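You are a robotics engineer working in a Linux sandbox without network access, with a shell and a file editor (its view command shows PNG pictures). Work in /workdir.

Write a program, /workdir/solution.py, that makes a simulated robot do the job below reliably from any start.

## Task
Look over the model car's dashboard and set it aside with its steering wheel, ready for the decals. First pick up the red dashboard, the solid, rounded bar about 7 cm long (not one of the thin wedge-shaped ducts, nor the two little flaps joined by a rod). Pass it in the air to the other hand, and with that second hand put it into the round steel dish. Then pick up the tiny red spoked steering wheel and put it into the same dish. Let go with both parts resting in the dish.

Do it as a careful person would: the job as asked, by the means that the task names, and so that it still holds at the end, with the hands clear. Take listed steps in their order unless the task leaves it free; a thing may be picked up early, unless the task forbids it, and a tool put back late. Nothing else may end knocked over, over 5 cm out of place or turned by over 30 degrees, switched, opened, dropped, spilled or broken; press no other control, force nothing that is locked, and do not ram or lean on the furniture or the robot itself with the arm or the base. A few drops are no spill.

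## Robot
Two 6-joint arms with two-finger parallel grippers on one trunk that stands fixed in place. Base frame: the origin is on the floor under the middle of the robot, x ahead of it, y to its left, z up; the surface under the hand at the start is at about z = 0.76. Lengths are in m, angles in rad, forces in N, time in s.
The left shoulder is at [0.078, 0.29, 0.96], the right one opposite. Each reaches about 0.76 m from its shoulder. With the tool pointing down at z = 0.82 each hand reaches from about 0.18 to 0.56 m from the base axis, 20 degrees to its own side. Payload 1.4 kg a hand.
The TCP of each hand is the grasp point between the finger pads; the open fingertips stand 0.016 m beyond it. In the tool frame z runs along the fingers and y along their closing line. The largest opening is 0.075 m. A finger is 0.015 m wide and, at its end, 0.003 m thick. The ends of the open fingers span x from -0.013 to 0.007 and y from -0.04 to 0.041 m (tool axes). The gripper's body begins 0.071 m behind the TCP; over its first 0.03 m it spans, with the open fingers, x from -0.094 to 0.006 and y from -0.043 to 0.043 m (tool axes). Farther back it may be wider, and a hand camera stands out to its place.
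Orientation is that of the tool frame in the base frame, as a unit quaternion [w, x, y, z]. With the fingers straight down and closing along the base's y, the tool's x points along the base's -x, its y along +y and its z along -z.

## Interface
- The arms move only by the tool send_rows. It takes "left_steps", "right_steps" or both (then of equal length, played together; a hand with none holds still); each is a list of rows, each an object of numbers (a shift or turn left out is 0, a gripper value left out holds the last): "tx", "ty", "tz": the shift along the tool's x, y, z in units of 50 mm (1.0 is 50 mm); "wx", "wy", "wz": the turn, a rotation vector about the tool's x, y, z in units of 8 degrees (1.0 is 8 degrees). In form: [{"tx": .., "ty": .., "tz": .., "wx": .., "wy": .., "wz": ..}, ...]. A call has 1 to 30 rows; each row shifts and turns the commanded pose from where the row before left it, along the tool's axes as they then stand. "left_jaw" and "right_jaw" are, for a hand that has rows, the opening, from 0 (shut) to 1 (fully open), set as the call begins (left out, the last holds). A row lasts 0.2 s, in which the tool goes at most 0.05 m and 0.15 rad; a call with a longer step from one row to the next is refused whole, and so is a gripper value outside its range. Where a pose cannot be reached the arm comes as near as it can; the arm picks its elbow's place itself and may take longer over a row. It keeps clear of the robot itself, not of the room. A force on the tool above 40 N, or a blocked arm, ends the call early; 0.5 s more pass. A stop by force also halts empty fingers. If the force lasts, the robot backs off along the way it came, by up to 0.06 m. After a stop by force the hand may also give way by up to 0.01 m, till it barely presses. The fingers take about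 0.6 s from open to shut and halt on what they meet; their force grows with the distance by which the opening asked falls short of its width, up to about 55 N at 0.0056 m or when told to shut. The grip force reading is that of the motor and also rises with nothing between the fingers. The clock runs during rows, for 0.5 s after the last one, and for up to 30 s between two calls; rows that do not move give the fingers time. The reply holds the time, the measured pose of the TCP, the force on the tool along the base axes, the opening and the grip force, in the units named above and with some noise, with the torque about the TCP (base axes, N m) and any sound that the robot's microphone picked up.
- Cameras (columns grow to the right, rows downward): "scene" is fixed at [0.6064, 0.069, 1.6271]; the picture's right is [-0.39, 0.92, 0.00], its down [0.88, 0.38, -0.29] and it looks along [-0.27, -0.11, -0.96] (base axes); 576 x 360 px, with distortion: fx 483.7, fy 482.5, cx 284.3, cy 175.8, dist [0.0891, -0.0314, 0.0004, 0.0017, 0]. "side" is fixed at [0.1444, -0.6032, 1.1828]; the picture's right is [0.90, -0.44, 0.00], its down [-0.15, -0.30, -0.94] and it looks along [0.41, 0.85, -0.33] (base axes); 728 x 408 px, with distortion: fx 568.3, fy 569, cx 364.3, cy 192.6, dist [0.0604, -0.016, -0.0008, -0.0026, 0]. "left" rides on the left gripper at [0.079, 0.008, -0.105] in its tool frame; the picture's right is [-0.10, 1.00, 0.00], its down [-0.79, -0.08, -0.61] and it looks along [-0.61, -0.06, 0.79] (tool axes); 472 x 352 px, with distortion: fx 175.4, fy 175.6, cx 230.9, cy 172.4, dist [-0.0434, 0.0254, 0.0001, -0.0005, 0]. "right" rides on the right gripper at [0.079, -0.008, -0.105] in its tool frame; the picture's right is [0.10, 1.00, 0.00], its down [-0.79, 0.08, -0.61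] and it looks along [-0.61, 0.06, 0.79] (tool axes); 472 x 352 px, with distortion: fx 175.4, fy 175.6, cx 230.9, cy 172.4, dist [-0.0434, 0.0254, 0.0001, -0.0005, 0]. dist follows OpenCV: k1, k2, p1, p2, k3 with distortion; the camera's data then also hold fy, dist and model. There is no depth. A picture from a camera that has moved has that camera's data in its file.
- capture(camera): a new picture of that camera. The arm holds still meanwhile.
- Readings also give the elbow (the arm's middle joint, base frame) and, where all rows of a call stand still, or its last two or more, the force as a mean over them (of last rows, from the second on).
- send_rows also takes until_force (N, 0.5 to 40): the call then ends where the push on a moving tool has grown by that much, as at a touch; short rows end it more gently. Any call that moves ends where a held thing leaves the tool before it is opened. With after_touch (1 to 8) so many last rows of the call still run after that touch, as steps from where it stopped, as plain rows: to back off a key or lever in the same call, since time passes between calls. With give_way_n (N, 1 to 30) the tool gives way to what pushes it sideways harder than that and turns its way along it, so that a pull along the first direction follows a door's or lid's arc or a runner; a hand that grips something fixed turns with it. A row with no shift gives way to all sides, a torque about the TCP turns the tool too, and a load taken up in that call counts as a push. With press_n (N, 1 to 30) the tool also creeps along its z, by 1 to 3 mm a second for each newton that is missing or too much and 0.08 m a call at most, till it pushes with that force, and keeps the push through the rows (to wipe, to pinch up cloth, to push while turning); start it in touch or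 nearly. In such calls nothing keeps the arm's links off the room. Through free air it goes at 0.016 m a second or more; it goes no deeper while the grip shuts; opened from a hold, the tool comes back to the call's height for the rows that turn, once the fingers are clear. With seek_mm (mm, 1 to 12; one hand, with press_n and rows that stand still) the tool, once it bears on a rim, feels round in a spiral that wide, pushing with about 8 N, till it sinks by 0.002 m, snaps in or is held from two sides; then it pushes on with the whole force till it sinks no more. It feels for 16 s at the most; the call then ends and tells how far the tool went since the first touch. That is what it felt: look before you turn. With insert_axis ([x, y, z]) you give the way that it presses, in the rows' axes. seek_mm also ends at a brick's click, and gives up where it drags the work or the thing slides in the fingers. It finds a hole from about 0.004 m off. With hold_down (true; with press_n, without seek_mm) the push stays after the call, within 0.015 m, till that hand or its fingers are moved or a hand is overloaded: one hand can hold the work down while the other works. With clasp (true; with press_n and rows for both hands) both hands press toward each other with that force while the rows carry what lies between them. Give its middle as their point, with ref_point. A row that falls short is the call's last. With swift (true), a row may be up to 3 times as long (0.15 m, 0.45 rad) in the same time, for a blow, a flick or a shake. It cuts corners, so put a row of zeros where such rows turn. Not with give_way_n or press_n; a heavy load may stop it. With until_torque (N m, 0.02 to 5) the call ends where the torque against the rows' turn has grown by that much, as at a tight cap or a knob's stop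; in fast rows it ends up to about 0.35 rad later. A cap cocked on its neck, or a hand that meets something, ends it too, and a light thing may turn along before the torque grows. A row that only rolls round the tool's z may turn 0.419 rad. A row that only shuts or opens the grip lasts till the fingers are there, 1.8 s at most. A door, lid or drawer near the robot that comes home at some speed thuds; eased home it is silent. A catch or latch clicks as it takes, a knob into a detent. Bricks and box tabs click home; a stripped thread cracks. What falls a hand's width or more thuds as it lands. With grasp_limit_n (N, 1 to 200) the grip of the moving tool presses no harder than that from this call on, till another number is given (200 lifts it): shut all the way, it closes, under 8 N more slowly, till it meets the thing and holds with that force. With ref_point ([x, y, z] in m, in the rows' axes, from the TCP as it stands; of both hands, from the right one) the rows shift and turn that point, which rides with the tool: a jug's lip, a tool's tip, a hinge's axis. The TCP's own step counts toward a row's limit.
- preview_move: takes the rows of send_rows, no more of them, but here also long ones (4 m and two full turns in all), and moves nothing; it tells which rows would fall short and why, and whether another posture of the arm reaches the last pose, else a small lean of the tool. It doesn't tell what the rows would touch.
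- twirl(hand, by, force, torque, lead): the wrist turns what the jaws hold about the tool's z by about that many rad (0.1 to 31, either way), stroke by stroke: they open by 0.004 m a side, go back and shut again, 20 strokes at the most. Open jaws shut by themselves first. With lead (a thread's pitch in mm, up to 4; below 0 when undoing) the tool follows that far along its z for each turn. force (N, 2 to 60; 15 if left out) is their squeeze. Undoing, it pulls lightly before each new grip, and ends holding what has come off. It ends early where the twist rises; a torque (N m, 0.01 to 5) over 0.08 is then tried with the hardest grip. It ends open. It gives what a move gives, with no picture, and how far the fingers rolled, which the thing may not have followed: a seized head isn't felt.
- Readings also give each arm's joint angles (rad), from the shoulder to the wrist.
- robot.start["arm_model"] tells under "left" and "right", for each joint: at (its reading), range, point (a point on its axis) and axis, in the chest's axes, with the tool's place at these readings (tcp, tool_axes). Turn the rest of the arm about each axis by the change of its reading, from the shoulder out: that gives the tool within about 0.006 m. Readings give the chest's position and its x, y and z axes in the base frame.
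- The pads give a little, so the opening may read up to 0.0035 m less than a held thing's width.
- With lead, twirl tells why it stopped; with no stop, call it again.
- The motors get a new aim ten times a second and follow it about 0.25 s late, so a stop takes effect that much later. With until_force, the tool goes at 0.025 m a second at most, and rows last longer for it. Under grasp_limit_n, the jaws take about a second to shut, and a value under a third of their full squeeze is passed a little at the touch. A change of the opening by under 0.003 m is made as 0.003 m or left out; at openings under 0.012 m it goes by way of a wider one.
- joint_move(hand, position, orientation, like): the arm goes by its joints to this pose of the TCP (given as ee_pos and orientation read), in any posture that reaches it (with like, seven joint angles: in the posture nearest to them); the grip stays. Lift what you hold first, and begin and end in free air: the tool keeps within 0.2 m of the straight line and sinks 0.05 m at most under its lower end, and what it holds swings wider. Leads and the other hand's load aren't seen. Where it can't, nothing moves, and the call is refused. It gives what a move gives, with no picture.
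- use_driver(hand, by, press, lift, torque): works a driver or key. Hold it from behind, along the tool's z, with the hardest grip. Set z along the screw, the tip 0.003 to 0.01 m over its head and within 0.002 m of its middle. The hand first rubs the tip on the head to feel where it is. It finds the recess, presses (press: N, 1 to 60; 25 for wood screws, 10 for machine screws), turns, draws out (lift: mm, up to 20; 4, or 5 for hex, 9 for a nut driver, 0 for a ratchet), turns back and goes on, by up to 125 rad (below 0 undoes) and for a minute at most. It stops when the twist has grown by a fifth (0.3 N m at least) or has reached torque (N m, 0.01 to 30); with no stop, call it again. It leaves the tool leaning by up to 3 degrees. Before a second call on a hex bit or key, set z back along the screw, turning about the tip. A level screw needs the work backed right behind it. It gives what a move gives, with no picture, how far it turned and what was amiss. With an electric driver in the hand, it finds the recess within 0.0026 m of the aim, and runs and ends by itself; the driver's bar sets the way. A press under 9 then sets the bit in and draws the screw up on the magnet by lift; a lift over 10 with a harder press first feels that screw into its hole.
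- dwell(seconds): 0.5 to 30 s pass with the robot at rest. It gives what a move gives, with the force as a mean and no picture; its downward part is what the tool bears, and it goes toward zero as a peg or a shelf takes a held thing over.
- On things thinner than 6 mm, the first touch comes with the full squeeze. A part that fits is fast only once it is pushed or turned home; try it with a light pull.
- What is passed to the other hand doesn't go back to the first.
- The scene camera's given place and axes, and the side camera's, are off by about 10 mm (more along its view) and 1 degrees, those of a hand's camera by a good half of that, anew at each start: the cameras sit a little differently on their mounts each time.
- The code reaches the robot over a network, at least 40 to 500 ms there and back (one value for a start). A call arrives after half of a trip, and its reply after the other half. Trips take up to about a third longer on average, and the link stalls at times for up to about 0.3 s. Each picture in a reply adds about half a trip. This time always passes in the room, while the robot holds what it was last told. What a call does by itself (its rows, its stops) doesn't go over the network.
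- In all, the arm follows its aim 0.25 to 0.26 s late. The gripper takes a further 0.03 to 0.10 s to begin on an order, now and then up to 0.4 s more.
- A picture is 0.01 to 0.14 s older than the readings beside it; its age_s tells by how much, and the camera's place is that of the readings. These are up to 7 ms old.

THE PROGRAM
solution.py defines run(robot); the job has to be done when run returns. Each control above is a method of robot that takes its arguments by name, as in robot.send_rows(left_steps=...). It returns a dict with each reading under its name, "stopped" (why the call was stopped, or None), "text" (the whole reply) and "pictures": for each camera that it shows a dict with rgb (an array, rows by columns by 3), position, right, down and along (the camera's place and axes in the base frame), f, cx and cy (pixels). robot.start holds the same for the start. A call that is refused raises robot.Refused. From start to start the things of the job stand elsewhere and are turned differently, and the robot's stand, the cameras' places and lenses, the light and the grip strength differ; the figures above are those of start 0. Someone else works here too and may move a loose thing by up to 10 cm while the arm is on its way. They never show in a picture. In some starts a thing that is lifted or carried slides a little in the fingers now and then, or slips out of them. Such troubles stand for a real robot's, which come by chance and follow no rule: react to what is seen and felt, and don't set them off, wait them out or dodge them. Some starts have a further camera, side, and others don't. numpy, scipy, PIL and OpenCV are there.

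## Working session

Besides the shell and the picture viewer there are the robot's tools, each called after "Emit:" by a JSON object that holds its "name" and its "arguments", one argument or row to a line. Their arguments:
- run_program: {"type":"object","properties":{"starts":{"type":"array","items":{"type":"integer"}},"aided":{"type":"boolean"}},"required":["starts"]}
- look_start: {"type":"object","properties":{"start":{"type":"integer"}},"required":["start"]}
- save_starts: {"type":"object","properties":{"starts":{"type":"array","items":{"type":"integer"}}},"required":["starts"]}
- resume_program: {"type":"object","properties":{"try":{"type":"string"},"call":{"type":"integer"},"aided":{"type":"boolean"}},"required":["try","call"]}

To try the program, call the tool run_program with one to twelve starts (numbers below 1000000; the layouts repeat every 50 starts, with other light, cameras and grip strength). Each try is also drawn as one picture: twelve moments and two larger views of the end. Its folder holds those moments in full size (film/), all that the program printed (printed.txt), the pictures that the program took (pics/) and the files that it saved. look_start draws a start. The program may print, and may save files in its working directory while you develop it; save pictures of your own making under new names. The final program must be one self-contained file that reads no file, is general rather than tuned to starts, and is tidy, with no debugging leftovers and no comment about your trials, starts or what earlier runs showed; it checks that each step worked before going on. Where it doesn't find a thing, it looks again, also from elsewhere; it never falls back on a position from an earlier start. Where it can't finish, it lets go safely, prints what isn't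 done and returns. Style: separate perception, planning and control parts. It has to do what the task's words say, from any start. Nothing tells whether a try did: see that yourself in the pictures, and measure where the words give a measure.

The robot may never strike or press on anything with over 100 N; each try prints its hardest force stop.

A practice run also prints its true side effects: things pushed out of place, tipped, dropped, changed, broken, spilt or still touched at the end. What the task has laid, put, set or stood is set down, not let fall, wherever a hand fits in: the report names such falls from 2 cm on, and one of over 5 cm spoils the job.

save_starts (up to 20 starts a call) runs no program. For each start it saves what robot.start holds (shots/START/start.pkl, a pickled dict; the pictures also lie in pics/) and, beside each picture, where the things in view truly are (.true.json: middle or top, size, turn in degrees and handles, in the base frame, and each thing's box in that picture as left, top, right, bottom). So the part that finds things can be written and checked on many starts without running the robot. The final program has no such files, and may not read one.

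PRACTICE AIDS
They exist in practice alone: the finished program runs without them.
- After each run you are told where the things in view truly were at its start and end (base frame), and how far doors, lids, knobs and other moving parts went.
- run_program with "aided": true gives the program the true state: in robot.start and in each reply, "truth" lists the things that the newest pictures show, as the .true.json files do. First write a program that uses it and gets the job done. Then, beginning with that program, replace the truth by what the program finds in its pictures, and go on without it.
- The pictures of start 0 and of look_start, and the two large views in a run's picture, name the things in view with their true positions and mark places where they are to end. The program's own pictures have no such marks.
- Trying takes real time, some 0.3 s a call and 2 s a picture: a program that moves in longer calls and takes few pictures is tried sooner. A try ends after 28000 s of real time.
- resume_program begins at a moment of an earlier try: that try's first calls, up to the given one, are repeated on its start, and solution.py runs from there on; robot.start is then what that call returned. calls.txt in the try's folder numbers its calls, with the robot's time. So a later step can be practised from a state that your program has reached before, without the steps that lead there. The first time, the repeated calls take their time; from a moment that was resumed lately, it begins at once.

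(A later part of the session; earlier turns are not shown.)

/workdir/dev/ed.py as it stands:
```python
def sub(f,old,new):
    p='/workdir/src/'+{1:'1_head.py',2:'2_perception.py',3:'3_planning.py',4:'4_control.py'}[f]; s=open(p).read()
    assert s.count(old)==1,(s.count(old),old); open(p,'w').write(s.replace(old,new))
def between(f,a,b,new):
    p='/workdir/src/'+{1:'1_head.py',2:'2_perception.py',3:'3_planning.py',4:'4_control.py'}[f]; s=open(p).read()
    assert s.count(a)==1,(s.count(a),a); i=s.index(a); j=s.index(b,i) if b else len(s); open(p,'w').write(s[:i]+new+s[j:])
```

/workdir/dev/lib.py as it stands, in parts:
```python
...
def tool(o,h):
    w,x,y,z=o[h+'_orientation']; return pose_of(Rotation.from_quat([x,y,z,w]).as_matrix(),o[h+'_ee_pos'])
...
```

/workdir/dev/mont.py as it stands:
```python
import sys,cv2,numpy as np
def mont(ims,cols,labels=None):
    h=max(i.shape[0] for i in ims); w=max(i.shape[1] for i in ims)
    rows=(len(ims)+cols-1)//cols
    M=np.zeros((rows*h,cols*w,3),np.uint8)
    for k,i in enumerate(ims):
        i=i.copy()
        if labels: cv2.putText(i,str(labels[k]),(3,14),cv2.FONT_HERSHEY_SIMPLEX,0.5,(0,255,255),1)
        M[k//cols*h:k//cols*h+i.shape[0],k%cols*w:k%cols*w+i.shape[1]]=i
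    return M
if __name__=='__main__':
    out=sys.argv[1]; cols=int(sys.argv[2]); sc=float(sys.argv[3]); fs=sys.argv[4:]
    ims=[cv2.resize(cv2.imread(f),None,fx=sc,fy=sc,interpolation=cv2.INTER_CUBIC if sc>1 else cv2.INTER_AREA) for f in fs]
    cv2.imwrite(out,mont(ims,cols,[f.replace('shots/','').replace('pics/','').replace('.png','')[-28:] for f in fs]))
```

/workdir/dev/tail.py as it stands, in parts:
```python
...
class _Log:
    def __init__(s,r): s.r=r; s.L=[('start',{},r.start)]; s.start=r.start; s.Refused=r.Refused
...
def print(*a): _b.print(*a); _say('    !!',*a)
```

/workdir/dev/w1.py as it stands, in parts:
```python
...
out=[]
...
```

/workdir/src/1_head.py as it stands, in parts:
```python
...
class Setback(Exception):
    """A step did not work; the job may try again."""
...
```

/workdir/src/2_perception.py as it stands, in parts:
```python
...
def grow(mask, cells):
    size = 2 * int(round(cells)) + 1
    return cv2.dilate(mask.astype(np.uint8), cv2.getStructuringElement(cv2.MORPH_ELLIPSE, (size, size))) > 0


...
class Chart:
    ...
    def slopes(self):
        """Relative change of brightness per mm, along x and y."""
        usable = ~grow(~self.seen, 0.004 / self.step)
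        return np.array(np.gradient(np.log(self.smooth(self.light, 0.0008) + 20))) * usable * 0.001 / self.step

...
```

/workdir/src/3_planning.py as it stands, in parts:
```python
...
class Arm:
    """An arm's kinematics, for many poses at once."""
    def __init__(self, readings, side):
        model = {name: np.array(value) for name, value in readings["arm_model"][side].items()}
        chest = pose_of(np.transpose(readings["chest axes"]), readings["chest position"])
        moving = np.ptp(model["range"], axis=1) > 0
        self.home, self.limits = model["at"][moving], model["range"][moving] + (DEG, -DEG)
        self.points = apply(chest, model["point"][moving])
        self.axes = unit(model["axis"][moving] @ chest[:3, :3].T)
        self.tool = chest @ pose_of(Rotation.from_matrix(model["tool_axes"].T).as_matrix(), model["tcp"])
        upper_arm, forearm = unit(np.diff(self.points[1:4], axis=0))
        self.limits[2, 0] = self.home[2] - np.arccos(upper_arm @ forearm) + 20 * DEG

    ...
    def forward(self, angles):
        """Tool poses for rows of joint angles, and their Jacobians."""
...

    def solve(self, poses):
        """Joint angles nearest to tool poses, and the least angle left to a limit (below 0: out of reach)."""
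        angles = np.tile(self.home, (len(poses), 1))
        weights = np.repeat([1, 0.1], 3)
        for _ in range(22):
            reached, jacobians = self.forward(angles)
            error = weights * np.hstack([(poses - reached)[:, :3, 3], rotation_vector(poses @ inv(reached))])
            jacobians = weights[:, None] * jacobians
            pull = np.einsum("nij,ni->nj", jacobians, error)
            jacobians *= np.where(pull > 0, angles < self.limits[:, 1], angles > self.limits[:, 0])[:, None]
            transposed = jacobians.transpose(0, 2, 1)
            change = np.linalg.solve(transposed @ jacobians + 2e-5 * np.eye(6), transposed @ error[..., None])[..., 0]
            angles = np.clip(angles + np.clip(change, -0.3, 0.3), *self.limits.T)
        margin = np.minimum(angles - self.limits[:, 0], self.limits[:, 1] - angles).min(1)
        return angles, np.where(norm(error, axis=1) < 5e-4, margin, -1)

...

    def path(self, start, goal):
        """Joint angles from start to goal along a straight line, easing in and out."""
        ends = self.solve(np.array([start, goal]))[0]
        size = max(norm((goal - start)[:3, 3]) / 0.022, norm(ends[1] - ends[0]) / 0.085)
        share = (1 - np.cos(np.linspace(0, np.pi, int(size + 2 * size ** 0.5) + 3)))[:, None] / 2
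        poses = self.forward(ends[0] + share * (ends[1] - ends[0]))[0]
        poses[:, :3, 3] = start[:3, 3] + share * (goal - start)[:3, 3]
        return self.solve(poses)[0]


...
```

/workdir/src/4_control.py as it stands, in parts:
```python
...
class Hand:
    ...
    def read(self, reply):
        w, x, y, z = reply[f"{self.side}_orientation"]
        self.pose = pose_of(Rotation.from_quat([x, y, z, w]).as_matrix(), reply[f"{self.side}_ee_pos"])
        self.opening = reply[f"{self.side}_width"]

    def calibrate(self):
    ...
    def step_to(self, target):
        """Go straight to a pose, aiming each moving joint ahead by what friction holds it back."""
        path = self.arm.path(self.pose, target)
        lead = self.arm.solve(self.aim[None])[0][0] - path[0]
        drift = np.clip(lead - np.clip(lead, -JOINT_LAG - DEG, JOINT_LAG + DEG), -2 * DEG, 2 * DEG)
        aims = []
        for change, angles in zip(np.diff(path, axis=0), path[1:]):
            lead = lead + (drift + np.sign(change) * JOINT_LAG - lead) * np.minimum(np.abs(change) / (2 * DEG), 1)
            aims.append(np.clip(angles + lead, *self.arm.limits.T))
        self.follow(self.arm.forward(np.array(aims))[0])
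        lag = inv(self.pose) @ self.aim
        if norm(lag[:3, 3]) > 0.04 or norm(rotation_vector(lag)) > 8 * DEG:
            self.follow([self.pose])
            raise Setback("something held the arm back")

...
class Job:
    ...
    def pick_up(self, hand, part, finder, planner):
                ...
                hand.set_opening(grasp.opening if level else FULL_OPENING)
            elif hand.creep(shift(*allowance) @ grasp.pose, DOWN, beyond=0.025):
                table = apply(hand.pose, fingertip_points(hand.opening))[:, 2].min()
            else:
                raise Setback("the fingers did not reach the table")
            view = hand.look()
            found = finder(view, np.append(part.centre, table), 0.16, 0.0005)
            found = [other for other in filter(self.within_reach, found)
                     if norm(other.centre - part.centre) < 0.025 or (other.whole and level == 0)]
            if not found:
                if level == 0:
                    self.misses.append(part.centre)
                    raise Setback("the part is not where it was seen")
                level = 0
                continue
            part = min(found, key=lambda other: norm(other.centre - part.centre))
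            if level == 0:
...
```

```bash
cd /workdir && cat src/2_perception.py
```

```text
# --------------------------------------------------------------------------------------------
# Perception
# --------------------------------------------------------------------------------------------

def redness(rgb):
    """About 0 on grey and on warm light, and 0.3 to 1 on the red plastic."""
    logs = np.log(rgb.astype(np.float32) + 20)
    bright = logs.sum(2) >= np.percentile(logs.sum(2), 60)
    logs -= np.median(logs[bright] - logs[bright].mean(1, keepdims=True), 0)
    return logs[..., 0] - logs[..., 1] - np.maximum(logs[..., 1] - logs[..., 2], 0)


def sample(image, pixels, outside=0.0):
    return ndimage.map_coordinates(image, [pixels[..., 1], pixels[..., 0]], output=np.float32,
                                   order=1, cval=outside)


def grow(mask, cells):
    size = 2 * int(round(cells)) + 1
    return cv2.dilate(mask.astype(np.uint8), cv2.getStructuringElement(cv2.MORPH_ELLIPSE, (size, size))) > 0


class View:
    """A picture with its camera's lens and pose."""

    def __init__(self, picture):
        rgb = np.asarray(picture["rgb"])
        axes = np.column_stack([picture[name] for name in ("right", "down", "along")])
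        self.pose = pose_of(Rotation.from_matrix(axes).as_matrix(), picture["position"])
        self.focal = np.array([picture["f"], picture.get("fy", picture["f"])])
        self.middle = np.array([picture["cx"], picture["cy"]])
        self.field = 1.25 * norm(self.middle / self.focal)
        self.distortion = picture.get("dist", np.zeros(5))
        self.red = redness(rgb)
        self.light = cv2.GaussianBlur(rgb[..., 1].astype(np.float32), (0, 0), 0.6)
        self.tone = np.log(self.light + 20)
        self.detail = self.tone - cv2.GaussianBlur(self.tone, (0, 0), 3)
        self.hidden = np.zeros(self.red.shape, bool)

    def lens(self, points):
        """Pixels of points given in the camera's frame; those out of view land beyond the border."""
        k1, k2, p1, p2, k3 = self.distortion
        depth = np.maximum(points[..., 2], norm(points[..., :2], axis=-1) / self.field + 1e-9)
        x, y = points[..., 0] / depth, points[..., 1] / depth
        r2 = x * x + y * y
        radial = 1 + r2 * (k1 + r2 * (k2 + r2 * k3))
        bent = np.stack([x * radial + 2 * p1 * x * y + p2 * (r2 + 2 * x * x),
                         y * radial + 2 * p2 * x * y + p1 * (r2 + 2 * y * y)], -1)
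        return bent * self.focal + self.middle

    def project(self, points):
        return self.lens(apply(inv(self.pose), points))

    def mask_of(self, solids):
        """Silhouette of convex solids whose corners are given in the camera's frame."""
        mask = np.zeros(self.red.shape, np.uint8)
        for corners in solids:
            cv2.fillConvexPoly(mask, cv2.convexHull(np.round(self.lens(corners)).astype(np.int32)), 1)
        return mask > 0

    def hide(self, points):
        """Mark what a convex solid hides."""
        self.hidden |= self.mask_of([apply(inv(self.pose), points)])

    def ride_on(self, tool, mount, opening):
        """Place a hand camera by its calibrated mount and mark what its own gripper hides."""
        body = grid([-0.094, 0.008], [-0.055, 0.055], [-0.058, -0.110]).reshape(-1, 3)
        self.pose = tool @ mount
        self.hidden = self.mask_of(apply(inv(mount), [*finger_solids(opening), body]))
        self.hidden[-25:] = True
        return self


class Chart:
    """A view redrawn on a level plane around a point, so that things can be measured on it."""

    def __init__(self, view, centre, z, radius, step):
        offsets = np.arange(-radius, radius, step)
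        points = grid(centre[0] + offsets, centre[1] + offsets, [z])[:, :, 0]
        pixels = view.project(points)
        rays = view.pose[:3, 3] - points
        resolved = norm(rays, axis=-1) ** 2 < COARSEST_PIXEL * view.focal[0] * rays[..., 2]
        self.step = step
        self.xy = points[..., :2]
        self.seen = resolved & (sample(view.hidden, pixels, outside=1.0) < 0.5)
        self.red = sample(view.red, pixels) * self.seen
        self.light = sample(view.light, pixels)

    def smooth(self, image, size):
        return cv2.GaussianBlur(image.astype(np.float32), (0, 0), size / self.step)

    def ring(self, inner, outer):
        """Kernel that averages over a ring, and the bearing of each of its cells."""
        reach = int(np.ceil(outer / self.step))
        x, y = np.mgrid[-reach:reach + 1, -reach:reach + 1] * self.step
        kernel = (np.hypot(x, y) >= inner) & (np.hypot(x, y) <= outer)
        return kernel / kernel.sum(), np.arctan2(y, x)

    def ring_mean(self, image, inner, outer):
        return cv2.filter2D(image.astype(np.float32), -1, self.ring(inner, outer)[0],
                            borderType=cv2.BORDER_CONSTANT)

    def slopes(self):
        """Relative change of brightness per mm, along x and y."""
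        usable = ~grow(~self.seen, 0.004 / self.step)
        return np.array(np.gradient(np.log(self.smooth(self.light, 0.0008) + 20))) * usable * 0.001 / self.step

    def clutter(self):
        """Points on the outlines of whatever lies on the table; soft shadows have none."""
        return self.xy[(norm(self.slopes(), axis=0) > 0.05) | (self.red > 0.3)]


@dataclass
class Outline:
    """Points on a dark model's outline in one view; `place` maps parameters to the model's pose in the camera."""
    view: View
    place: callable
    points: np.ndarray
    normals: np.ndarray
    faintest, plainest = 0.06, 0.7
    reaches = 5, 4, 3, 2, 2, 2

    def pixels(self, parameters):
        return self.view.lens(apply(self.place(parameters), self.points))

    def rise(self, pixels, span):
        """How much brighter the picture is outside the outline than inside."""
        return sample(self.view.tone, pixels + span * self.normals) - sample(self.view.tone, pixels - span * self.normals)

    def contrast(self, candidates):
        """How plainly the picture shows the outline, for each set of parameters."""
        return np.clip(self.rise(self.pixels(candidates), 2), -self.plainest, self.plainest).sum(1)

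    def edges(self, parameters, reach):
        """The strongest edge across the outline near each point, and whether there is one."""
        steps = np.arange(-reach, reach + 0.01, 0.25)
        lines = self.pixels(parameters) + steps[:, None, None] * self.normals
        rise = ndimage.gaussian_filter1d(self.rise(lines, 0.75), 1.5, axis=0, mode="nearest")
        best = rise.argmax(0)
        return lines[best, np.arange(len(best))], (rise.max(0) > self.faintest) & (best > 0) & (best < len(steps) - 1)


class ShinyOutline(Outline):
    """The outline of bright metal: a sharp step in brightness either way, unlike a shadow's."""
    faintest, plainest = 0.04, 0.15
    reaches = 3, 3, 2, 2, 2

    def rise(self, pixels, span):
        return np.abs(sample(self.view.detail, pixels + span * self.normals) - sample(self.view.detail, pixels - span * self.normals))


def fit_outlines(outlines_at, start, spread):
    """Fit parameters, expected within `spread` of zero, so that outlines lie on the pictures' edges.

    Returns them with the share of outline points that found their edge.
    """
    parameters, spread = np.array(start, float), np.array(spread)
    for reach in outlines_at(parameters)[0].reaches:
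        outlines = outlines_at(parameters)
        edges, found = zip(*(outline.edges(parameters, reach) for outline in outlines))
        found = np.concatenate(found)
        if found.sum() < 12:
            return parameters, 0.0

        def gaps(values):
            return np.concatenate([((outline.pixels(values) - edge) * outline.normals).sum(1)
                                   for outline, edge in zip(outlines, edges)])

        for _ in range(4):
            gap = gaps(parameters)
            slope = np.column_stack([(gaps(parameters + 1e-5 * d) - gap) / 1e-5 for d in np.eye(len(spread))])
            weight = found / (1 + (4 * gap / reach) ** 2) / 0.4 ** 2
            parameters = parameters - np.linalg.solve(slope.T * weight @ slope + np.diag(spread ** -2),
                                                      slope.T @ (weight * gap) + parameters / spread ** 2)
    return parameters, np.mean(found & (np.abs(gaps(parameters)) < 0.4 * reach))


def search_outlines(outlines_at, candidates, spread):
    """Fit outlines from a few of the most promising sets of parameters, and give the best fit."""
    contrast = sum(outline.contrast(candidates) for outline in outlines_at(0 * candidates[0]))
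    fits = [fit_outlines(outlines_at, candidates[i], spread) for i in np.argsort(-contrast)[[0, 2, 5, 10, 20, 40]]]
    return max(fits, key=lambda fit: fit[1])


def finger_solids(opening):
    """Both fingers as convex pieces."""
    sections = finger_sections(opening)
    return np.concatenate([sections[:, :-1], sections[:, 1:]], 2).reshape(-1, 8, 3)


def finger_outline(view, place, parameters, opening):
    """The visible outline of a pair of fingers, without their roots."""
    solids = finger_solids(opening)
    in_camera = apply(place(parameters), solids)
    points, normals = [np.zeros((0, 3))], [np.zeros((0, 2))]
    for corners, pixels in zip(solids, view.lens(in_camera)):
        hull = cv2.convexHull(pixels.astype(np.float32), returnPoints=False).ravel()
        for a, b in zip(hull, np.roll(hull, -1)):
            count = int(round(norm(pixels[b] - pixels[a]) / 2.5))
            normal = unit((pixels[b] - pixels[a])[::-1] * (1, -1))
            points.append(corners[a] + np.outer((np.arange(count) + 0.5) / max(count, 1), corners[b] - corners[a]))
            normals.append(np.tile(normal * np.sign(normal @ (pixels[a] - pixels.mean(0))), (count, 1)))
    points, normals = np.vstack(points), np.vstack(normals)
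    beyond = view.lens(apply(place(parameters), points)) + 2 * normals
    covered = view.mask_of(in_camera) | grow(view.hidden, 3) | grow(view.red > 0.25, 2)
    keep = (sample(covered, beyond, outside=1.0) < 0.2) & (points[:, 2] > -0.034) & (points[:, 0] > -0.031)
    return Outline(view, place, points[keep], normals[keep])


def fit_fingers(outlines_at, search, spread):
    """Search shifts of up to `search` for the fingers, then fit shift and turn closely."""
    offsets = np.arange(-search, search + 1e-6, 0.003)
    parameters, quality = search_outlines(outlines_at, grid(*[offsets] * 3, [0], [0], [0]).reshape(-1, 6), spread)
    return nudge(parameters), quality


def calibrate_mount(mount, shots):
    """Correct a hand camera's pose on its tool from (view, opening) shots of its own fingers."""
    def place(parameters):
        return inv(mount @ nudge(parameters))

    correction, quality = fit_fingers(
        lambda parameters: [finger_outline(view, place, parameters, opening) for view, opening in shots],
        search=0.018, spread=[0.006] * 3 + [0.5 * DEG] * 3)
    return mount @ correction, quality


def locate_other_hand(view, tool, opening, other_view, other_tool, other_opening):
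    """Where the other tool truly is as reckoned from this one, each camera seeing the other's fingers."""
    def other_in_camera(parameters):
        return inv(view.pose) @ other_tool @ nudge(parameters)

    def this_in_other_camera(parameters):
        return inv(other_view.pose) @ other_tool @ inv(other_tool @ nudge(parameters)) @ tool

    correction, quality = fit_fingers(
        lambda parameters: [finger_outline(view, other_in_camera, parameters, other_opening),
                            finger_outline(other_view, this_in_other_camera, parameters, opening)],
        search=0.027, spread=[0.015] * 3 + [5 * DEG] * 3)
    return other_tool @ correction if quality > 0.55 else None


class RedPart:
    """A red patch on a chart, measured along its long axis, which points to the thinner end."""

    def __init__(self, points, step, whole=True):
        axis = np.linalg.eigh(np.cov(points.T))[1][:, 1]
        along = (points - points.mean(0)) @ axis
        self.axis = axis if along.max() > -along.min() else -axis
        self.across = self.axis[::-1] * (-1, 1)
        self.centre = points.mean(0) + axis * (along.max() + along.min()) / 2
        self.length = np.ptp(along) + step
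        self.area = len(points) * step ** 2
        self.points, self.step, self.whole = points, step, whole

    def section(self, offset):
        """Middle and width of the stretch that a fingertip covers at this offset from the centre."""
        local = (self.points - self.centre) @ np.column_stack([self.axis, self.across])
        away = np.abs(local[:, 0] - offset)
        low, high = np.percentile(local[away <= away.min() + 0.005, 1], [1, 99])
        return self.centre + offset * self.axis + (low + high) / 2 * self.across, high - low + self.step

    def dashboard_misfit(self):
        """Around 1 for the dashboard's size and taper, far more for other shapes."""
        counts = np.histogram(self.points @ self.axis, len(DASHBOARD_WIDTHS))[0]
        widths = counts * self.step ** 2 / (self.length / len(counts))
        filled = self.area / (cv2.contourArea(cv2.convexHull(self.points.astype(np.float32))) + 1e-9)
        return (((self.length - DASHBOARD_LENGTH - 0.001) / 0.004) ** 2
                + np.mean(((widths - DASHBOARD_WIDTHS - 0.001) / 0.0025) ** 2) + (max(0, 0.8 - filled) / 0.06) ** 2)


def red_parts(chart):
    """The red patches on a chart, including stretches that are pale with glare."""
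    threshold = np.clip(0.45 * ndimage.maximum_filter(chart.red, int(0.007 / chart.step)), 0.09, 0.22)
    mask = ~grow(~grow(chart.red > threshold, 0.001 / chart.step), 0.001 / chart.step)
    labels, _ = ndimage.label(ndimage.binary_fill_holes(mask))
    border = grow(~chart.seen, 0.0015 / chart.step)
    border[[0, -1]] = border[:, [0, -1]] = True
    parts = []
    for label, window in enumerate(ndimage.find_objects(labels), 1):
        cells = labels[window] == label
        if cells.sum() * chart.step ** 2 > 40e-6 and chart.red[window][cells].max() > 0.25:
            parts.append(RedPart(chart.xy[window][cells], chart.step, not border[window][cells].any()))
    return parts


def find_dashboards(view, centre, radius, step):
    """Red parts shaped like the dashboard, the likeliest first."""
    parts = red_parts(Chart(view, centre, centre[2] + 0.005, radius, step))
    return sorted((part for part in parts if part.dashboard_misfit() < 9), key=RedPart.dashboard_misfit)


def find_wheels(view, centre, radius, step):
    """Lone, round, openwork red spots of the steering wheel's size, the likeliest first."""
    chart = Chart(view, centre, centre[2] + 0.003, radius, step)
    inside, around = (0, WHEEL_RADIUS + 0.0005), (WHEEL_RADIUS + 0.003, WHEEL_RADIUS + 0.006)
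    red = chart.ring_mean(np.minimum(chart.red, 0.5), *inside) - chart.ring_mean(np.minimum(chart.red, 0.5), *around)
    rings = np.array([0.6, 0.9, 1.3, 1.6])[:, None, None] * circle(WHEEL_RADIUS, 32)
    offsets = np.linspace(-0.004, 0.004, 17)
    found = []
    for x, y in chart.xy[(red > 0.04) & (red == ndimage.maximum_filter(red, int(0.02 / step)))]:
        points = grid(x + offsets, y + offsets, [centre[2] + 0.003]).reshape(-1, 1, 1, 3) + rings
        tones = sample(view.tone, view.project(points))
        best = np.sort(tones[:, 2] - tones[:, 1])[:, :20].sum(1).argmax()
        spokes, rim, ground, _ = tones[best]
        faint, typical, plain = np.maximum(np.percentile(ground - rim, [10, 50, 75]), 0)
        roundness = faint / (plain + 0.04)
        openness = np.percentile(spokes - rim, 85) / (typical + 0.02)
        lone = np.percentile(sample(view.red, view.project(points[best, 3])), 92) < 0.15
        if lone and roundness > 0.25 and openness > -0.6:
            found.append((roundness + min(openness, 0), RedPart(points[best, :2, :, :2].reshape(-1, 2), step)))
    return [wheel for _, wheel in sorted(found, key=lambda entry: -entry[0])]


@dataclass
class Dish:
    """The steel dish, by the middle of its rim."""
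    rim: np.ndarray

    @property
    def centre(self):
        return self.rim[:2]


def fit_dish(view, rim, slack=0.018):
    """Fit the dish's rim near a point, allowing for a tilt of the camera; also give the share of it that shows."""
    covered = grow(view.hidden | (view.red > 0.3), 2)
    edge = circle(DISH_RADIUS, 90)
    sight = unit(rim - view.pose[:3, 3])
    level = unit(np.cross(sight, DOWN))
    freedoms = block_diag([level, np.cross(level, sight), sight], [level, np.cross(level, DOWN)])

    def place(parameters):
        return inv(view.pose) @ shift(*rim) @ nudge(parameters @ freedoms)

    def outlines_at(parameters):
        pixels = view.lens(apply(place(parameters), edge))
        normals = unit((np.roll(pixels, 1, 0) - np.roll(pixels, -1, 0))[:, ::-1] * (1, -1))
        keep = sample(covered, pixels, outside=1.0) < 0.5
        return [ShinyOutline(view, place, edge[keep], normals[keep])]

    offsets = np.linspace(-slack, slack, 2 * int(slack / 0.0025) + 1)
    candidates = grid(offsets, offsets, np.linspace(-1.2, 1.2, 5) * slack, np.linspace(-9, 9, 5) * DEG, [0])
    parameters, quality = search_outlines(outlines_at, candidates.reshape(-1, 5), [0.02, 0.02, 0.008] + [4 * DEG] * 2)
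    return Dish(rim + (parameters @ freedoms)[:3]), quality * min(len(outlines_at(parameters)[0].points) / 55, 1)


def find_dishes(view, centre, radius, step):
    """Round, dark-walled things of the dish's size, the likeliest first."""
    chart = Chart(view, centre, centre[2] + DISH_HEIGHT, radius, step)
    usable = ~grow(~chart.seen | (chart.red > 0.3), 0.004 / step)
    slopes = chart.slopes() * usable
    slopes *= norm(slopes, axis=0) / (norm(slopes, axis=0) ** 2 + 0.02 ** 2)
    band = DISH_RADIUS - 0.002, DISH_RADIUS + 0.002
    kernel, bearing = chart.ring(*band)
    outward = sum(cv2.filter2D(slope.astype(np.float32), -1, kernel * wave(bearing), borderType=cv2.BORDER_CONSTANT)
                  for slope, wave in zip(slopes, (np.cos, np.sin)))
    outward /= np.maximum(chart.ring_mean(usable, *band), 0.5)
    peaks = (outward > 0.45) & (outward == ndimage.maximum_filter(outward, int(0.06 / step)))
    rims = [np.append(xy, centre[2] + DISH_HEIGHT) for xy in chart.xy[peaks]]
    ratings = outward[peaks] * [fit_dish(view, rim)[1] for rim in rims]
    return [Dish(rims[i]) for i in np.argsort(-ratings) if ratings[i] > 0.45]


def locate_dish(view, dish):
    """The dish as seen from close by, also if it has been moved a little. None if it is not there."""
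    fits = [fit_dish(view, dish.rim, slack=0.006)]
    if fits[0][1] < 0.85:
        guesses = [dish] + find_dishes(view, dish.rim - (0, 0, DISH_HEIGHT), 0.17, 0.001)
        fits += [fit_dish(view, guess.rim) for guess in guesses if norm(guess.centre - dish.centre) < 0.14]
    fits = [fit for fit in fits if fit[1] > 0.62 and abs(fit[0].rim[2] - DISH_HEIGHT - TABLE_Z) < 0.028]
    return max(fits, key=lambda fit: fit[1] - 2 * norm(fit[0].rim - dish.rim))[0] if fits else None


@dataclass
class Contents:
    """What lies in the dish: its red points, reckoned from the dish's middle, and which parts they are."""
    points: np.ndarray
    dashboard: bool = False
    wheel: bool = False


def survey_dish(view, dish):
    """A red strip right across the dish is the dashboard; a small red spot beside it is the wheel's hub."""
    chart = Chart(view, dish.centre, dish.rim[2] - 0.008, DISH_RADIUS + 0.01, 0.0005)
    offsets = chart.xy - dish.centre
    inside = norm(offsets, axis=-1) < DISH_RADIUS
    threshold = np.clip(0.6 * np.percentile(chart.red[inside], 95), 0.18, 0.38)  # steel mirrors red faintly
    points = offsets[inside & (chart.red > threshold)]

    shifts = np.linspace(-0.012, 0.012, 13)
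    strips = nudge(grid(shifts, shifts, [-0.008], [0], [0], np.arange(0, 180, 4) * DEG).reshape(-1, 6))
    strip = grid(np.linspace(-0.03, 0.03, 21), [-0.002, 0, 0.002], [0]).reshape(-1, 3)
    reds = sample(view.red, view.project(dish.rim + apply(strips, strip)))
    best = np.minimum(reds, 2 * threshold).mean(1).argmax()

    red = np.minimum(chart.red, 0.7)
    spots = chart.ring_mean(red - ndimage.grey_opening(red, footprint=chart.ring(0, 0.0045)[0] > 0), 0, 0.003)
    beside = np.abs((offsets - strips[best, :2, 3]) @ strips[best, :2, 1]) > 0.009
    hub = spots[beside & (norm(offsets, axis=-1) < DISH_FLOOR_RADIUS)].max()
    return Contents(points, np.mean(reds[best] > threshold) > 0.6, hub > 0.2)


def clutter_around(view, part, table):
    """Outline points of the other things near a part."""
    points = Chart(view, part.centre, table + 0.003, 0.08, 0.001).clutter()
    return points[cKDTree(part.points).query(points)[0] > 0.005]


def measure_held_bar(tool, views):
    """The held dashboard's pose in the tool's frame and its width where the second hand is to take it.

    Its free end is the space beside the fingers that both views show as red. None if that is unclear.
    """
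    step = 0.001
    space = grid(np.arange(0.008, 0.070, step), np.arange(-0.022, 0.022, step), np.arange(-0.035, 0.055, step))
    red = np.array([sample(view.red, view.project(apply(tool, space))) for view in views])
    labels, _ = ndimage.label((red.min(0) > 0.08) & (red.max(0) > 0.2))  # one face may be pale with glare
    at_fingers = np.bincount(labels[:10].ravel(), minlength=2)[1:]
    if at_fingers.max() < 40:
        return None
    points = space[labels == at_fingers.argmax() + 1]
    spine = np.array([points[points[:, 0] == x].mean(0) for x in np.unique(points[:, 0])])
    axis = np.linalg.eigh(np.cov(np.vstack([spine, [(0, 0, PINCH_Z)] * 4]).T))[1][:, 2]
    axis *= np.sign(axis[0])
    under = unit(np.cross(axis, (0, 1, 0)))
    frame = pose_of(np.column_stack([axis, np.cross(under, axis), under]), (0, 0, PINCH_Z))
    local = apply(inv(frame), points)
    away = np.abs(local[:, 0] - HANDOVER_SPACING)
    low, high = np.percentile(local[away <= away.min() + 0.005], [1, 99], axis=0)
    centre = np.append(local[:, 0].max() - DASHBOARD_LENGTH / 2, (low + high)[1:] / 2)
    plausible = np.all(np.abs(centre) < (0.02, 0.008, 0.01)) and np.all((high - low)[1:] < (0.026, 0.02))
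    return (frame @ shift(*centre), high[1] - low[1] + step) if plausible else None
```

```bash
cd /workdir && cat dev/p2.py dev/tail.py dev/tr.py dev/build.sh dev/ed.py dev/c4.py; ls runs | tail -30
```

```text
exec(open('/workdir/dev/lib.py').read())
L=pickle.load(open('/workdir/runs/010_start15/log.pkl','rb')); a=Arm(L[0][2],'right')
def dev(s,g):
    Q=a.path(s,g); P=a.forward(Q)[0]; low=apply(P,fingertip_points(.075))[...,2].min(1); body=apply(P,BODY_POINTS)[...,2].min(1)
    d=unit((g-s)[:3,3]); off=P[:,:3,3]-s[:3,3]
    return min(low[0],low[-1])-low.min(), norm(off-np.outer(off@d,d),axis=1).max(), np.abs(np.diff(Q,axis=0)).max(), .76-body.min()
print(dev(tool(L[119][2],'right'),tool(L[125][2],'right')))
rng=np.random.default_rng(0); O=leanings(HEADINGS,ROLLS,PITCHES)[0]
P=O[rng.integers(len(O),size=3000)]; P[:,:3,3]=rng.uniform((.28,-.4,.82),(.66,.15,.84),(3000,3)); m=a.solve(P)[1]; print((m>2*DEG).sum())
P=P[(m>2*DEG)&(apply(P,BODY_POINTS)[...,2].min(1)>.83)]
D=np.array([dev(P[i],P[i+1]) for i in range(250)]); print(np.percentile(D,[50,90,99,100],axis=0))


import pickle as _pk, traceback as _tb, sys as _sys
np.set_printoptions(suppress=True,linewidth=220,precision=4)
def _say(*a): print(*a,file=open('trace.txt','a'))
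def _fmt(x):
    if isinstance(x,np.ndarray) and x.shape==(4,4):
        e=Rotation.from_matrix(x[:3,:3]).as_euler('ZYX',degrees=True); return f'[{(x[:3,3]*1000).round(1)} ypr{e.round(0)}]'
    if isinstance(x,np.ndarray): return f'arr{x.shape}' if x.size>6 else str(x)
    if isinstance(x,RedPart): return f'Part({(x.centre*1000).round(1)} {np.degrees(np.arctan2(*x.axis[::-1])):.0f} L{x.length*1000:.0f} mis{x.dashboard_misfit():.1f} {x.whole})'
    if isinstance(x,(list,tuple)): return '('+', '.join(map(_fmt,x))+')'
    if isinstance(x,(Grasp,Load,Dish,Contents)): return type(x).__name__+_fmt(list(vars(x).values()))
    if isinstance(x,float): return f'{x:.4f}'
    return str(x)[:40]
def _wrap(f):
    def g(*a,**k):
        r=f(*a,**k); _say('   ',f.__name__,_fmt(r)); return r
    g.__name__=f.__name__
    return g
for _n in 'find_dashboards find_wheels find_dishes calibrate_mount locate_other_hand measure_held_bar plan_dashboard_grasp plan_wheel_grasp plan_handover plan_release clutter_around survey_dish locate_dish relay_cost fit_fingers slide_in_fingers'.split():
    if _n in globals(): globals()[_n]=_wrap(globals()[_n])
class _Log:
    def __init__(s,r): s.r=r; s.L=[('start',{},r.start)]; s.start=r.start; s.Refused=r.Refused
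    def __getattr__(s,n):
        f=getattr(s.r,n)
        def g(**k):
            o=f(**k); s.L.append((n,k,o)); st='>'.join(x.name for x in _tb.extract_stack()[-7:-1] if x.name not in('send','step_to','follow','advance','fetch_dashboard','fetch_wheel','hand_over','move','_run','run','<module>','main'))
            if n=='send_rows':
                h='left' if 'left_steps' in k else 'right'; w,x,y,z=o[h+'_orientation']
                _say(len(s.L)-1,o['time'],st[-45:],h[0],len(k[h+'_steps']),_fmt(pose_of(Rotation.from_quat([x,y,z,w]).as_matrix(),o[h+'_ee_pos'])),'F',o[h+'_contact_force'],'w',round(o[h+'_width']*1000,1),'g',o[h+'_grip_force'],o['stopped'] or '',o.get('sound',''))
            else: _say(len(s.L)-1,k['camera'],[(t['name'][-9:],[round(c*1000) for c in t['centre']],t.get('yaw'),t.get('tilt')) for t in o.get('truth',[]) if t['name'] in('red dashboard','red steering wheel','steel parts dish')])
            return o
        return g
_run=run
def run(robot):
    r=_Log(robot)
    try: _run(r)
    finally: _pk.dump(r.L,open('log.pkl','wb'))
import builtins as _b
def _say(*a): _b.print(*a,file=open('trace.txt','a'))
def print(*a): _b.print(*a); _say('    !!',*a)
import sys,re
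# tr.py RUN FROM TO [grep]
L=open(f'runs/{sys.argv[1]}/trace.txt').read().split('\n'); a,b=int(sys.argv[2]),int(sys.argv[3]); n=0; out=[]
for l in L:
    if l[:1].isdigit(): n=int(l.split()[0])
    l=l.replace('>follow','')
    if not a<=n<=b or 'clutter_around' in l or '>holds' in l and 'stopped' not in l and 'grip' not in l: continue
    l=re.sub(r"\('dashboard', ","D",l); l=re.sub(r"\('arts dish', ","S",l); l=re.sub(r"\('ing wheel', ","W",l)
    l=re.sub(r'(Grasp\(.*?\]\]).*\)\), ([-\d.]+), \[.*',r'\1 cost \2',l); l=re.sub(r' -?\d+ L16 mis[\d.]+ True','',l)
    l=re.sub(r' +',' ',l).replace('[ ','[').replace(', ',' ').replace('. ',' ').replace('.]',']').replace('.0 ',' ')
    l=re.sub(r'^(\d+) [\d.]+ (\S*>)?',r'\1 ',l); l=re.sub(r' g [\d.]+ *$','',l)
    if 'creep' not in l: l=re.sub(r' F \[.*?\]','',l)
    if out and len(l.split())>2 and l[:1].isdigit() and out[-1][:1].isdigit() and l.split()[1:3]==out[-1].split()[1:3] and 'stopped' not in out[-1] and len(sys.argv)<6: out.pop()
    if len(sys.argv)<5 or re.search(sys.argv[4],l): out.append(l[:190])
print('\n'.join(out))
cd /workdir; cat src/[1-4]_*.py > solution.py; [ "$1" = final ] || cat dev/tail.py >> solution.py; python -c "exec(open('solution.py').read())"
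def sub(f,old,new):
    p='/workdir/src/'+{1:'1_head.py',2:'2_perception.py',3:'3_planning.py',4:'4_control.py'}[f]; s=open(p).read()
    assert s.count(old)==1,(s.count(old),old); open(p,'w').write(s.replace(old,new))
def between(f,a,b,new):
    p='/workdir/src/'+{1:'1_head.py',2:'2_perception.py',3:'3_planning.py',4:'4_control.py'}[f]; s=open(p).read()
    assert s.count(a)==1,(s.count(a),a); i=s.index(a); j=s.index(b,i) if b else len(s); open(p,'w').write(s[:i]+new+s[j:])
exec(open('/workdir/dev/lib.py').read())
for r in sys.argv[1:]:
    R=Run(r); n=0; todo={}
    for l in open(f'{r}/trace.txt'):
        if l[0].isdigit(): n=int(l.split()[0])
        elif 'survey_dish' in l: todo[n]=True
    for i,sv in todo.items():
        v=R.view(i); t=v.truth['steel parts dish']['centre']; g=Dish(np.array([t[0],t[1],.777])); d=locate_dish(v,g)
        w=v.truth.get('red steering wheel',{'centre':[9,9]})['centre']; b=v.truth.get('red dashboard',{'centre':[9,9]})['centre']
        if d is None: print(r[5:],i,None); continue
        c=survey_dish(v,d)
        print(r[5:],i,'bar',int(norm(np.subtract(b[:2],t[:2]))<.04),round(float(c.dashboard),2),'wheel',int(norm(np.subtract(w[:2],t[:2]))<.04),round(float(c.wheel),2))
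002_start0
003_start0
003_start3
003_start7
004_start16
004_start4
004_start6
005_start0
006_start0
006_start1
006_start4
007_start1
007_start4
008_start0
008_start1
008_start2
008_start3
009_start2
009_start5
009_start6
009_start7
009_start8
009_start9
010_start10
010_start11
010_start12
010_start13
010_start14
010_start15
```

```bash
cd /workdir && python - <<'E'
exec(open('/workdir/dev/ed.py').read())
sub(3,'''    def solve(self, poses):
        """Joint angles nearest to tool poses, and the least angle left to a limit (below 0: out of reach)."""
        angles = np.tile(self.home, (len(poses), 1))
        weights = np.repeat([1, 0.1], 3)
''','''    def solve(self, poses, seed=None):
        """Joint angles nearest to tool poses, and the least angle left to a limit (below 0: out of reach).

        From given seed angles the position is kept, and the orientation gives way if it must.
        """
        angles = np.tile(self.home, (len(poses), 1)) if seed is None else seed
        weights = np.repeat([1, 0.1 if seed is None else 0.02], 3)
''')
sub(3,'''        poses = self.forward(ends[0] + share * (ends[1] - ends[0]))[0]
        poses[:, :3, 3] = start[:3, 3] + share * (goal - start)[:3, 3]
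        return self.solve(poses)[0]
''','''        angles = ends[0] + share * (ends[1] - ends[0])
        poses = self.forward(angles)[0]
        poses[:, :3, 3] = start[:3, 3] + share * (goal - start)[:3, 3]
        return self.solve(poses, angles)[0]
''')
E
sh dev/build.sh; python dev/p2.py; cat dev/lib.py; python - <<'E'
exec(open('/workdir/dev/lib.py').read())
L=pickle.load(open('/workdir/runs/010_start15/log.pkl','rb')); a=Arm(L[0][2],'right')
print(np.degrees(a.limits), np.degrees(a.home))
s,g=tool(L[119][2],'right'),tool(L[125][2],'right')
print(np.degrees(a.path(s,g))[::4].round())
E
```

```text
(np.float64(0.030096842725060524), np.float64(0.030076708042113494), np.float64(0.09923297350245659), np.float64(-0.09048853502328369))
1080
[[ 0.      0.      0.0679 -0.0834]
 [ 0.0004  0.      0.0872 -0.0719]
 [ 0.0043  0.      0.093  -0.0663]
 [ 0.0166  0.0179  0.0984 -0.0421]]
import sys,pickle,glob; sys.path.insert(0,'/workdir/dev')
from mont import mont
exec(''.join(open(f).read() for f in sorted(glob.glob('/workdir/src/[1-4]_*.py'))))
np.set_printoptions(suppress=True,linewidth=200,precision=4)
def tool(o,h):
    w,x,y,z=o[h+'_orientation']; return pose_of(Rotation.from_quat([x,y,z,w]).as_matrix(),o[h+'_ee_pos'])
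class Run:
    "views[i] = (camera, View, tool pose, opening, truth, rgb) for call i"
    def __init__(s,f):
        s.L=L=pickle.load(open(f+'/log.pkl','rb')); o=L[0][2]; s.raw={}
        shots={c:[(View(o['pictures'][c]),o[c+'_width'])] for c in('left','right')}
        s.stated={c:inv(tool(o,c))@shots[c][0][0].pose for c in shots}
        for i,(n,k,r) in enumerate(L):
            if 'left_width' in r: o=r
            if n=='capture':
                c=k['camera']; p=r['pictures'][c]; s.raw[i]=(c,p,o,r.get('truth'))
                if c in shots and len(shots[c])<2 and o[c+'_width']<0.03: shots[c].append((View(p),o[c+'_width']))
        import os
        if os.path.exists(f+'/mount2.pkl'): s.mount=pickle.load(open(f+'/mount2.pkl','rb'))
        else:
            s.mount={c:calibrate_mount(s.stated[c],shots[c])[0] for c in shots}
            pickle.dump(s.mount,open(f+'/mount2.pkl','wb'))
    def view(s,i):
        c,p,o,t=s.raw[i]; v=View(p); v.rgb=p['rgb']; v.cam=c; v.truth={x['name']:x for x in t or []}
        if c in s.mount:
            v.tool=v.pose@inv(s.stated[c]); v.opening=o[c+'_width']; v.ride_on(v.tool,s.mount[c],v.opening)
        return v
def chart_rgb(v,centre,z,radius,step):
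    o=np.arange(-radius,radius,step); px=v.project(grid(centre[0]+o,centre[1]+o,[z])[:,:,0])
    return np.stack([sample(v.rgb[...,k].astype(np.float32),px) for k in(2,1,0)],-1).astype(np.uint8)
def heat(a,lo,hi): return cv2.applyColorMap((np.clip((a-lo)/(hi-lo),0,1)*255).astype(np.uint8),cv2.COLORMAP_TURBO)
[[-147.0002  172.    ]
 [ -87.      117.0001]
 [  33.78    174.0002]
 [ -87.       87.    ]
 [   3.0002  177.0002]
 [-117.0001  117.0001]] [29.9101 13.48   92.1499 74.2301 89.59   29.76  ]
[[  6.  59.  50.  71.  85.  96.]
 [  6.  60.  48.  71.  85.  93.]
 [  7.  63.  43.  74.  86.  85.]
 [  7.  67.  34.  78.  87.  73.]
 [  8.  70.  34.  78.  88.  56.]
 [ 10.  66.  34.  72.  89.  37.]
 [ 12.  65.  34.  71.  91.  16.]
 [ 15.  65.  34.  70.  93.  -7.]
 [ 17.  66.  34.  70.  95. -29.]
 [ 19.  71.  34.  76.  96. -49.]
 [ 20.  67.  34.  73.  97. -67.]
 [ 21.  65.  40.  71.  98. -82.]
 [ 21.  61.  47.  67.  99. -93.]
 [ 21.  59.  50.  66. 100. -98.]]
```

```bash
cd /workdir && python - <<'E'
exec(open('/workdir/dev/ed.py').read())
between(3,'''            jacobians = weights[:, None] * jacobians
''','''            angles = np.clip(angles + np.clip''','''            slopes = jacobians.transpose(0, 2, 1) * weights
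            for _ in range(2):  # the second time without the joints that are held by a limit
                normal = slopes @ slopes.transpose(0, 2, 1) + 2e-5 * np.eye(6)
                change = np.linalg.solve(normal, slopes @ error[..., None])[..., 0]
                slopes *= np.where(change > 0, angles < self.limits[:, 1], angles > self.limits[:, 0])[..., None]
''')
E
sh dev/build.sh; time python dev/p2.py; python - <<'E'
exec(open('/workdir/dev/lib.py').read())
L=pickle.load(open('/workdir/runs/010_start15/log.pkl','rb')); a=Arm(L[0][2],'right')
s,g=tool(L[119][2],'right'),tool(L[125][2],'right')
print(np.degrees(a.path(s,g))[::4].round())
E
```

```text
(np.float64(0.004514940885651297), np.float64(9.524343954505063e-05), np.float64(0.09920000085094126), np.float64(-0.11038809873477673))
1080
[[ 0.      0.      0.0679 -0.0834]
 [ 0.0004  0.      0.0872 -0.0719]
 [ 0.0043  0.      0.093  -0.0678]
 [ 0.0085  0.      0.096  -0.0632]]
[[  6.  59.  50.  71.  85.  96.]
 [  6.  60.  48.  71.  85.  93.]
 [  7.  63.  43.  74.  86.  85.]
 [  7.  67.  34.  78.  87.  73.]
 [  8.  67.  34.  75.  88.  56.]
 [ 10.  67.  34.  72.  89.  37.]
 [ 12.  66.  34.  69.  91.  16.]
 [ 15.  66.  34.  69.  93.  -7.]
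 [ 17.  67.  34.  69.  94. -29.]
 [ 19.  67.  34.  71.  96. -50.]
 [ 20.  67.  34.  73.  97. -67.]
 [ 21.  65.  40.  71.  98. -82.]
 [ 21.  61.  47.  67.  99. -93.]
 [ 21.  59.  50.  66. 100. -98.]]
real	0m4.953s
user	0m5.061s
sys	0m0.084s
```

```bash
cd /workdir && python - <<'E'
exec(open('/workdir/dev/lib.py').read())
L=pickle.load(open('/workdir/runs/010_start15/log.pkl','rb'))
for side in('left','right'):
    a=Arm(L[0][2],side); print(np.degrees(a.home).round(), np.degrees(a.limits).round().T)
    rng=np.random.default_rng(0)
    Q=rng.uniform(*a.limits.T,(2000000,6)); P=a.forward(Q[:400000])[0]; Q=Q[:400000]
    ok=(P[:,2,2]<-.6)&(P[:,2,3]>.77)&(P[:,2,3]<.97)&(P[:,0,3]>.22)&(np.abs(P[:,1,3])<.45)
    Q,P=Q[ok],P[ok]; q,m=a.solve(P); bad=np.abs(q-Q).max(1)>.05
    print(len(Q),bad.sum(),(m<0).sum()); print(np.hstack([np.degrees(Q[bad]),np.degrees(q[bad]),P[bad][:,:3,3]*100])[:14].round())
E
```

```text
[-28.   5.  93.  81.  91. -28.] [[-147.  -87.   34.  -87.    3. -117.]
 [ 172.  117.  174.   87.  177.  117.]]
4356 22 22
[[  69.   51.   83.   11.  102. -116.   42.  117.   34.   87.    3.  117.   34.  -22.   82.]
 [  78.   22.  100.   50.  124. -107.   81.   64.  134.  -87.  177.  117.   27.   -6.   94.]
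 [  84.  -17.  154.   52.  134.  -99.  -44.  -87.  169.   84.   43.  117.   22.   18.   91.]
 [  77.   66.   41.   27.   89. -114.   58.  117.   34.   87.    3.  117.   26.  -37.   89.]
 [  63.   44.   64.   42.   61. -111.   50.   94.   36.   87.    3.  117.   28.  -25.   93.]
 [  73.  -23.  158.   61.  131. -104.  -50.  -87.  167.   78.   57.  117.   22.   25.   90.]
 [  76.   12.  114.   42.  112. -115.   76.   35.  163.  -87.  139.  117.   25.   -4.   92.]
 [ -69.  -27.  156.   46.   58.  113.   51.  -87.  172.   87.  137. -117.   23.   41.   90.]
 [  83.  -62.  166.   79.  143.  -99.  -77.  -87.  165.   87.   39.  100.   22.   28.   94.]
 [ -75.    0.  160.   28.   55.  113.   21.  -41.  174.   37.  119. -117.   22.   41.   83.]
 [ -81.    7.  136.   69.   47.   90.   38.  -87.  166.   78.  132. -117.   23.   43.   92.]
 [  83.   23.  138.   -0.  133. -106.   20.   33.  174.  -70.   47.  117.   24.   -0.   83.]
 [  72.   56.   39.   54.  102. -116.   46.  106.   34.   87.   14.  117.   33.  -27.   96.]
 [  77.   37.  122.   12.  125. -112.   39.   40.  174.  -87.   76.  117.   27.   -3.   78.]]
[30. 13. 92. 74. 90. 30.] [[-147.  -87.   34.  -87.    3. -117.]
 [ 172.  117.  174.   87.  177.  117.]]
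4357 22 22
[[  69.   51.   83.   11.  102. -116.   42.  117.   34.   87.    3.  117.   34.   22.   82.]
 [  78.   22.  100.   50.  124. -107.   81.   64.  134.  -87.  177.  117.   27.    6.   94.]
 [  84.  -17.  154.   52.  134.  -99.  -44.  -87.  169.   84.   43.  117.   22.  -18.   91.]
 [  77.   66.   41.   27.   89. -114.   58.  117.   34.   87.    3.  117.   26.   37.   89.]
 [  63.   44.   64.   42.   61. -111.   49.  109.   34.   87.    7.  117.   28.   25.   93.]
 [  73.  -23.  158.   61.  131. -104.  -50.  -87.  167.   78.   57.  117.   22.  -25.   90.]
 [  76.   12.  114.   42.  112. -115.   30.   26.  109.   61.   37.  117.   25.    4.   92.]
 [ -69.  -27.  156.   46.   58.  113.   51.  -87.  172.   87.  137. -117.   23.  -41.   90.]
 [  83.  -62.  166.   79.  143.  -99.  -63.  -87.  163.   80.   45.  117.   22.  -28.   94.]
 [ -75.    0.  160.   28.   55.  113.   21.  -41.  174.   37.  119. -117.   22.  -41.   83.]
 [ -81.    7.  136.   69.   47.   90.   37.  -87.  167.   75.  133. -117.   23.  -43.   92.]
 [  83.   23.  138.   -0.  133. -106.   14.   20.  174.  -49.   40.  117.   24.    0.   83.]
 [  72.   56.   39.   54.  102. -116.   46.  107.   34.   87.   14.  117.   33.   27.   96.]
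 [  77.   37.  122.   12.  125. -112.   52.   45.  165.  -87.   89.  117.   27.    3.   78.]]
```

```bash
cd /workdir && python - <<'E'
exec(open('/workdir/dev/ed.py').read())
sub(3,'''        moving = np.ptp(model["range"], axis=1) > 0
''','''        self.moving = moving = np.ptp(model["range"], axis=1) > 0
''')
between(3,'''    def path(self, start, goal):''','''

@dataclass
class Load''','''    def path(self, first, goal):
        """Joint angles from the given ones to a pose along a straight line, easing in and out."""
        options, margins = self.solve(np.array([goal, goal]), np.array([first, self.home]))
        last = options[np.argmax(margins >= 0)]
        start, end = self.forward(np.array([first, last]))[0][:, :3, 3]
        if norm(end - goal[:3, 3]) > 0.02:
            raise Setback("a pose is out of reach")
        size = max(norm(end - start) / 0.022, norm(last - first) / 0.085)
        share = (1 - np.cos(np.linspace(0, np.pi, int(size + 2 * size ** 0.5) + 3)))[:, None] / 2
        angles = first + share * (last - first)
        poses = self.forward(angles)[0]
        poses[:, :3, 3] = start + share * (end - start)
        return self.solve(poses, angles)[0]
''')
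sub(4,'''        self.opening = reply[f"{self.side}_width"]
''','''        self.angles = np.array(reply[f"{self.side}_joint angles"])[self.arm.moving]
        self.opening = reply[f"{self.side}_width"]
''')
sub(4,'''        path = self.arm.path(self.pose, target)
        lead = self.arm.solve(self.aim[None])[0][0] - path[0]
''','''        present, aimed = self.arm.solve(np.array([self.pose, self.aim]), np.array([self.angles] * 2))[0]
        path, lead = self.arm.path(present, target), aimed - present
''')
# TODO 2
sub(4,'''if norm(other.centre - part.centre) < 0.025 or (other.whole and level == 0)]''','''if level == 0 or norm(other.centre - part.centre) < 0.025]''')
sub(2,'''def __init__(self, points, step, whole=True):''','''def __init__(self, points, step):''')
sub(2,'''self.points, self.step, self.whole = points, step, whole''','''self.points, self.step = points, step''')
sub(2,'''    border = grow(~chart.seen, 0.0015 / chart.step)
    border[[0, -1]] = border[:, [0, -1]] = True
''','')
sub(2,''', chart.step, not border[window][cells].any()))''',''', chart.step))''')
E
sed -i 's/ {x.whole})/)/' dev/tail.py; sed -i 's/mis\[\\d.\]+ True/mis[\\d.]+/' dev/tr.py; grep -n "L16" dev/tr.py
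sed -i 's/a.path(s,g)/a.path(a.solve(s[None])[0][0],g)/' dev/p2.py; sh dev/build.sh; python dev/p2.py; python - <<'E'
import pickle
L=pickle.load(open('/workdir/runs/010_start15/log.pkl','rb'))
print([k for k in L[1][2]], L[1][2]['left_joint angles'])
E
```

```text
9:    l=re.sub(r'(Grasp\(.*?\]\]).*\)\), ([-\d.]+), \[.*',r'\1 cost \2',l); l=re.sub(r' -?\d+ L16 mis[\d.]+','',l)
(np.float64(0.004514954376107827), np.float64(9.524348985258877e-05), np.float64(0.09920000210879021), np.float64(-0.1103881231228474))
1080
[[ 0.      0.      0.0679 -0.0834]
 [ 0.0004  0.      0.0872 -0.0719]
 [ 0.0043  0.      0.093  -0.0678]
 [ 0.0085  0.      0.096  -0.0632]]
['stopped', 'text', 'time', 'left_ee_pos', 'left_orientation', 'left_contact_force', 'left_mean force', 'left_wrist_torque', 'left_width', 'left_grip_force', 'left_joint angles', 'left_elbow', 'right_ee_pos', 'right_orientation', 'right_contact_force', 'right_mean force', 'right_wrist_torque', 'right_width', 'right_grip_force', 'right_joint angles', 'right_elbow', "left joints allow a turn about the tool's z of", 'chest position', 'chest axes', 'truth', 'pictures'] [-0.485, 0.091, 0.0, 1.627, 1.419, 1.581, -0.482]
```

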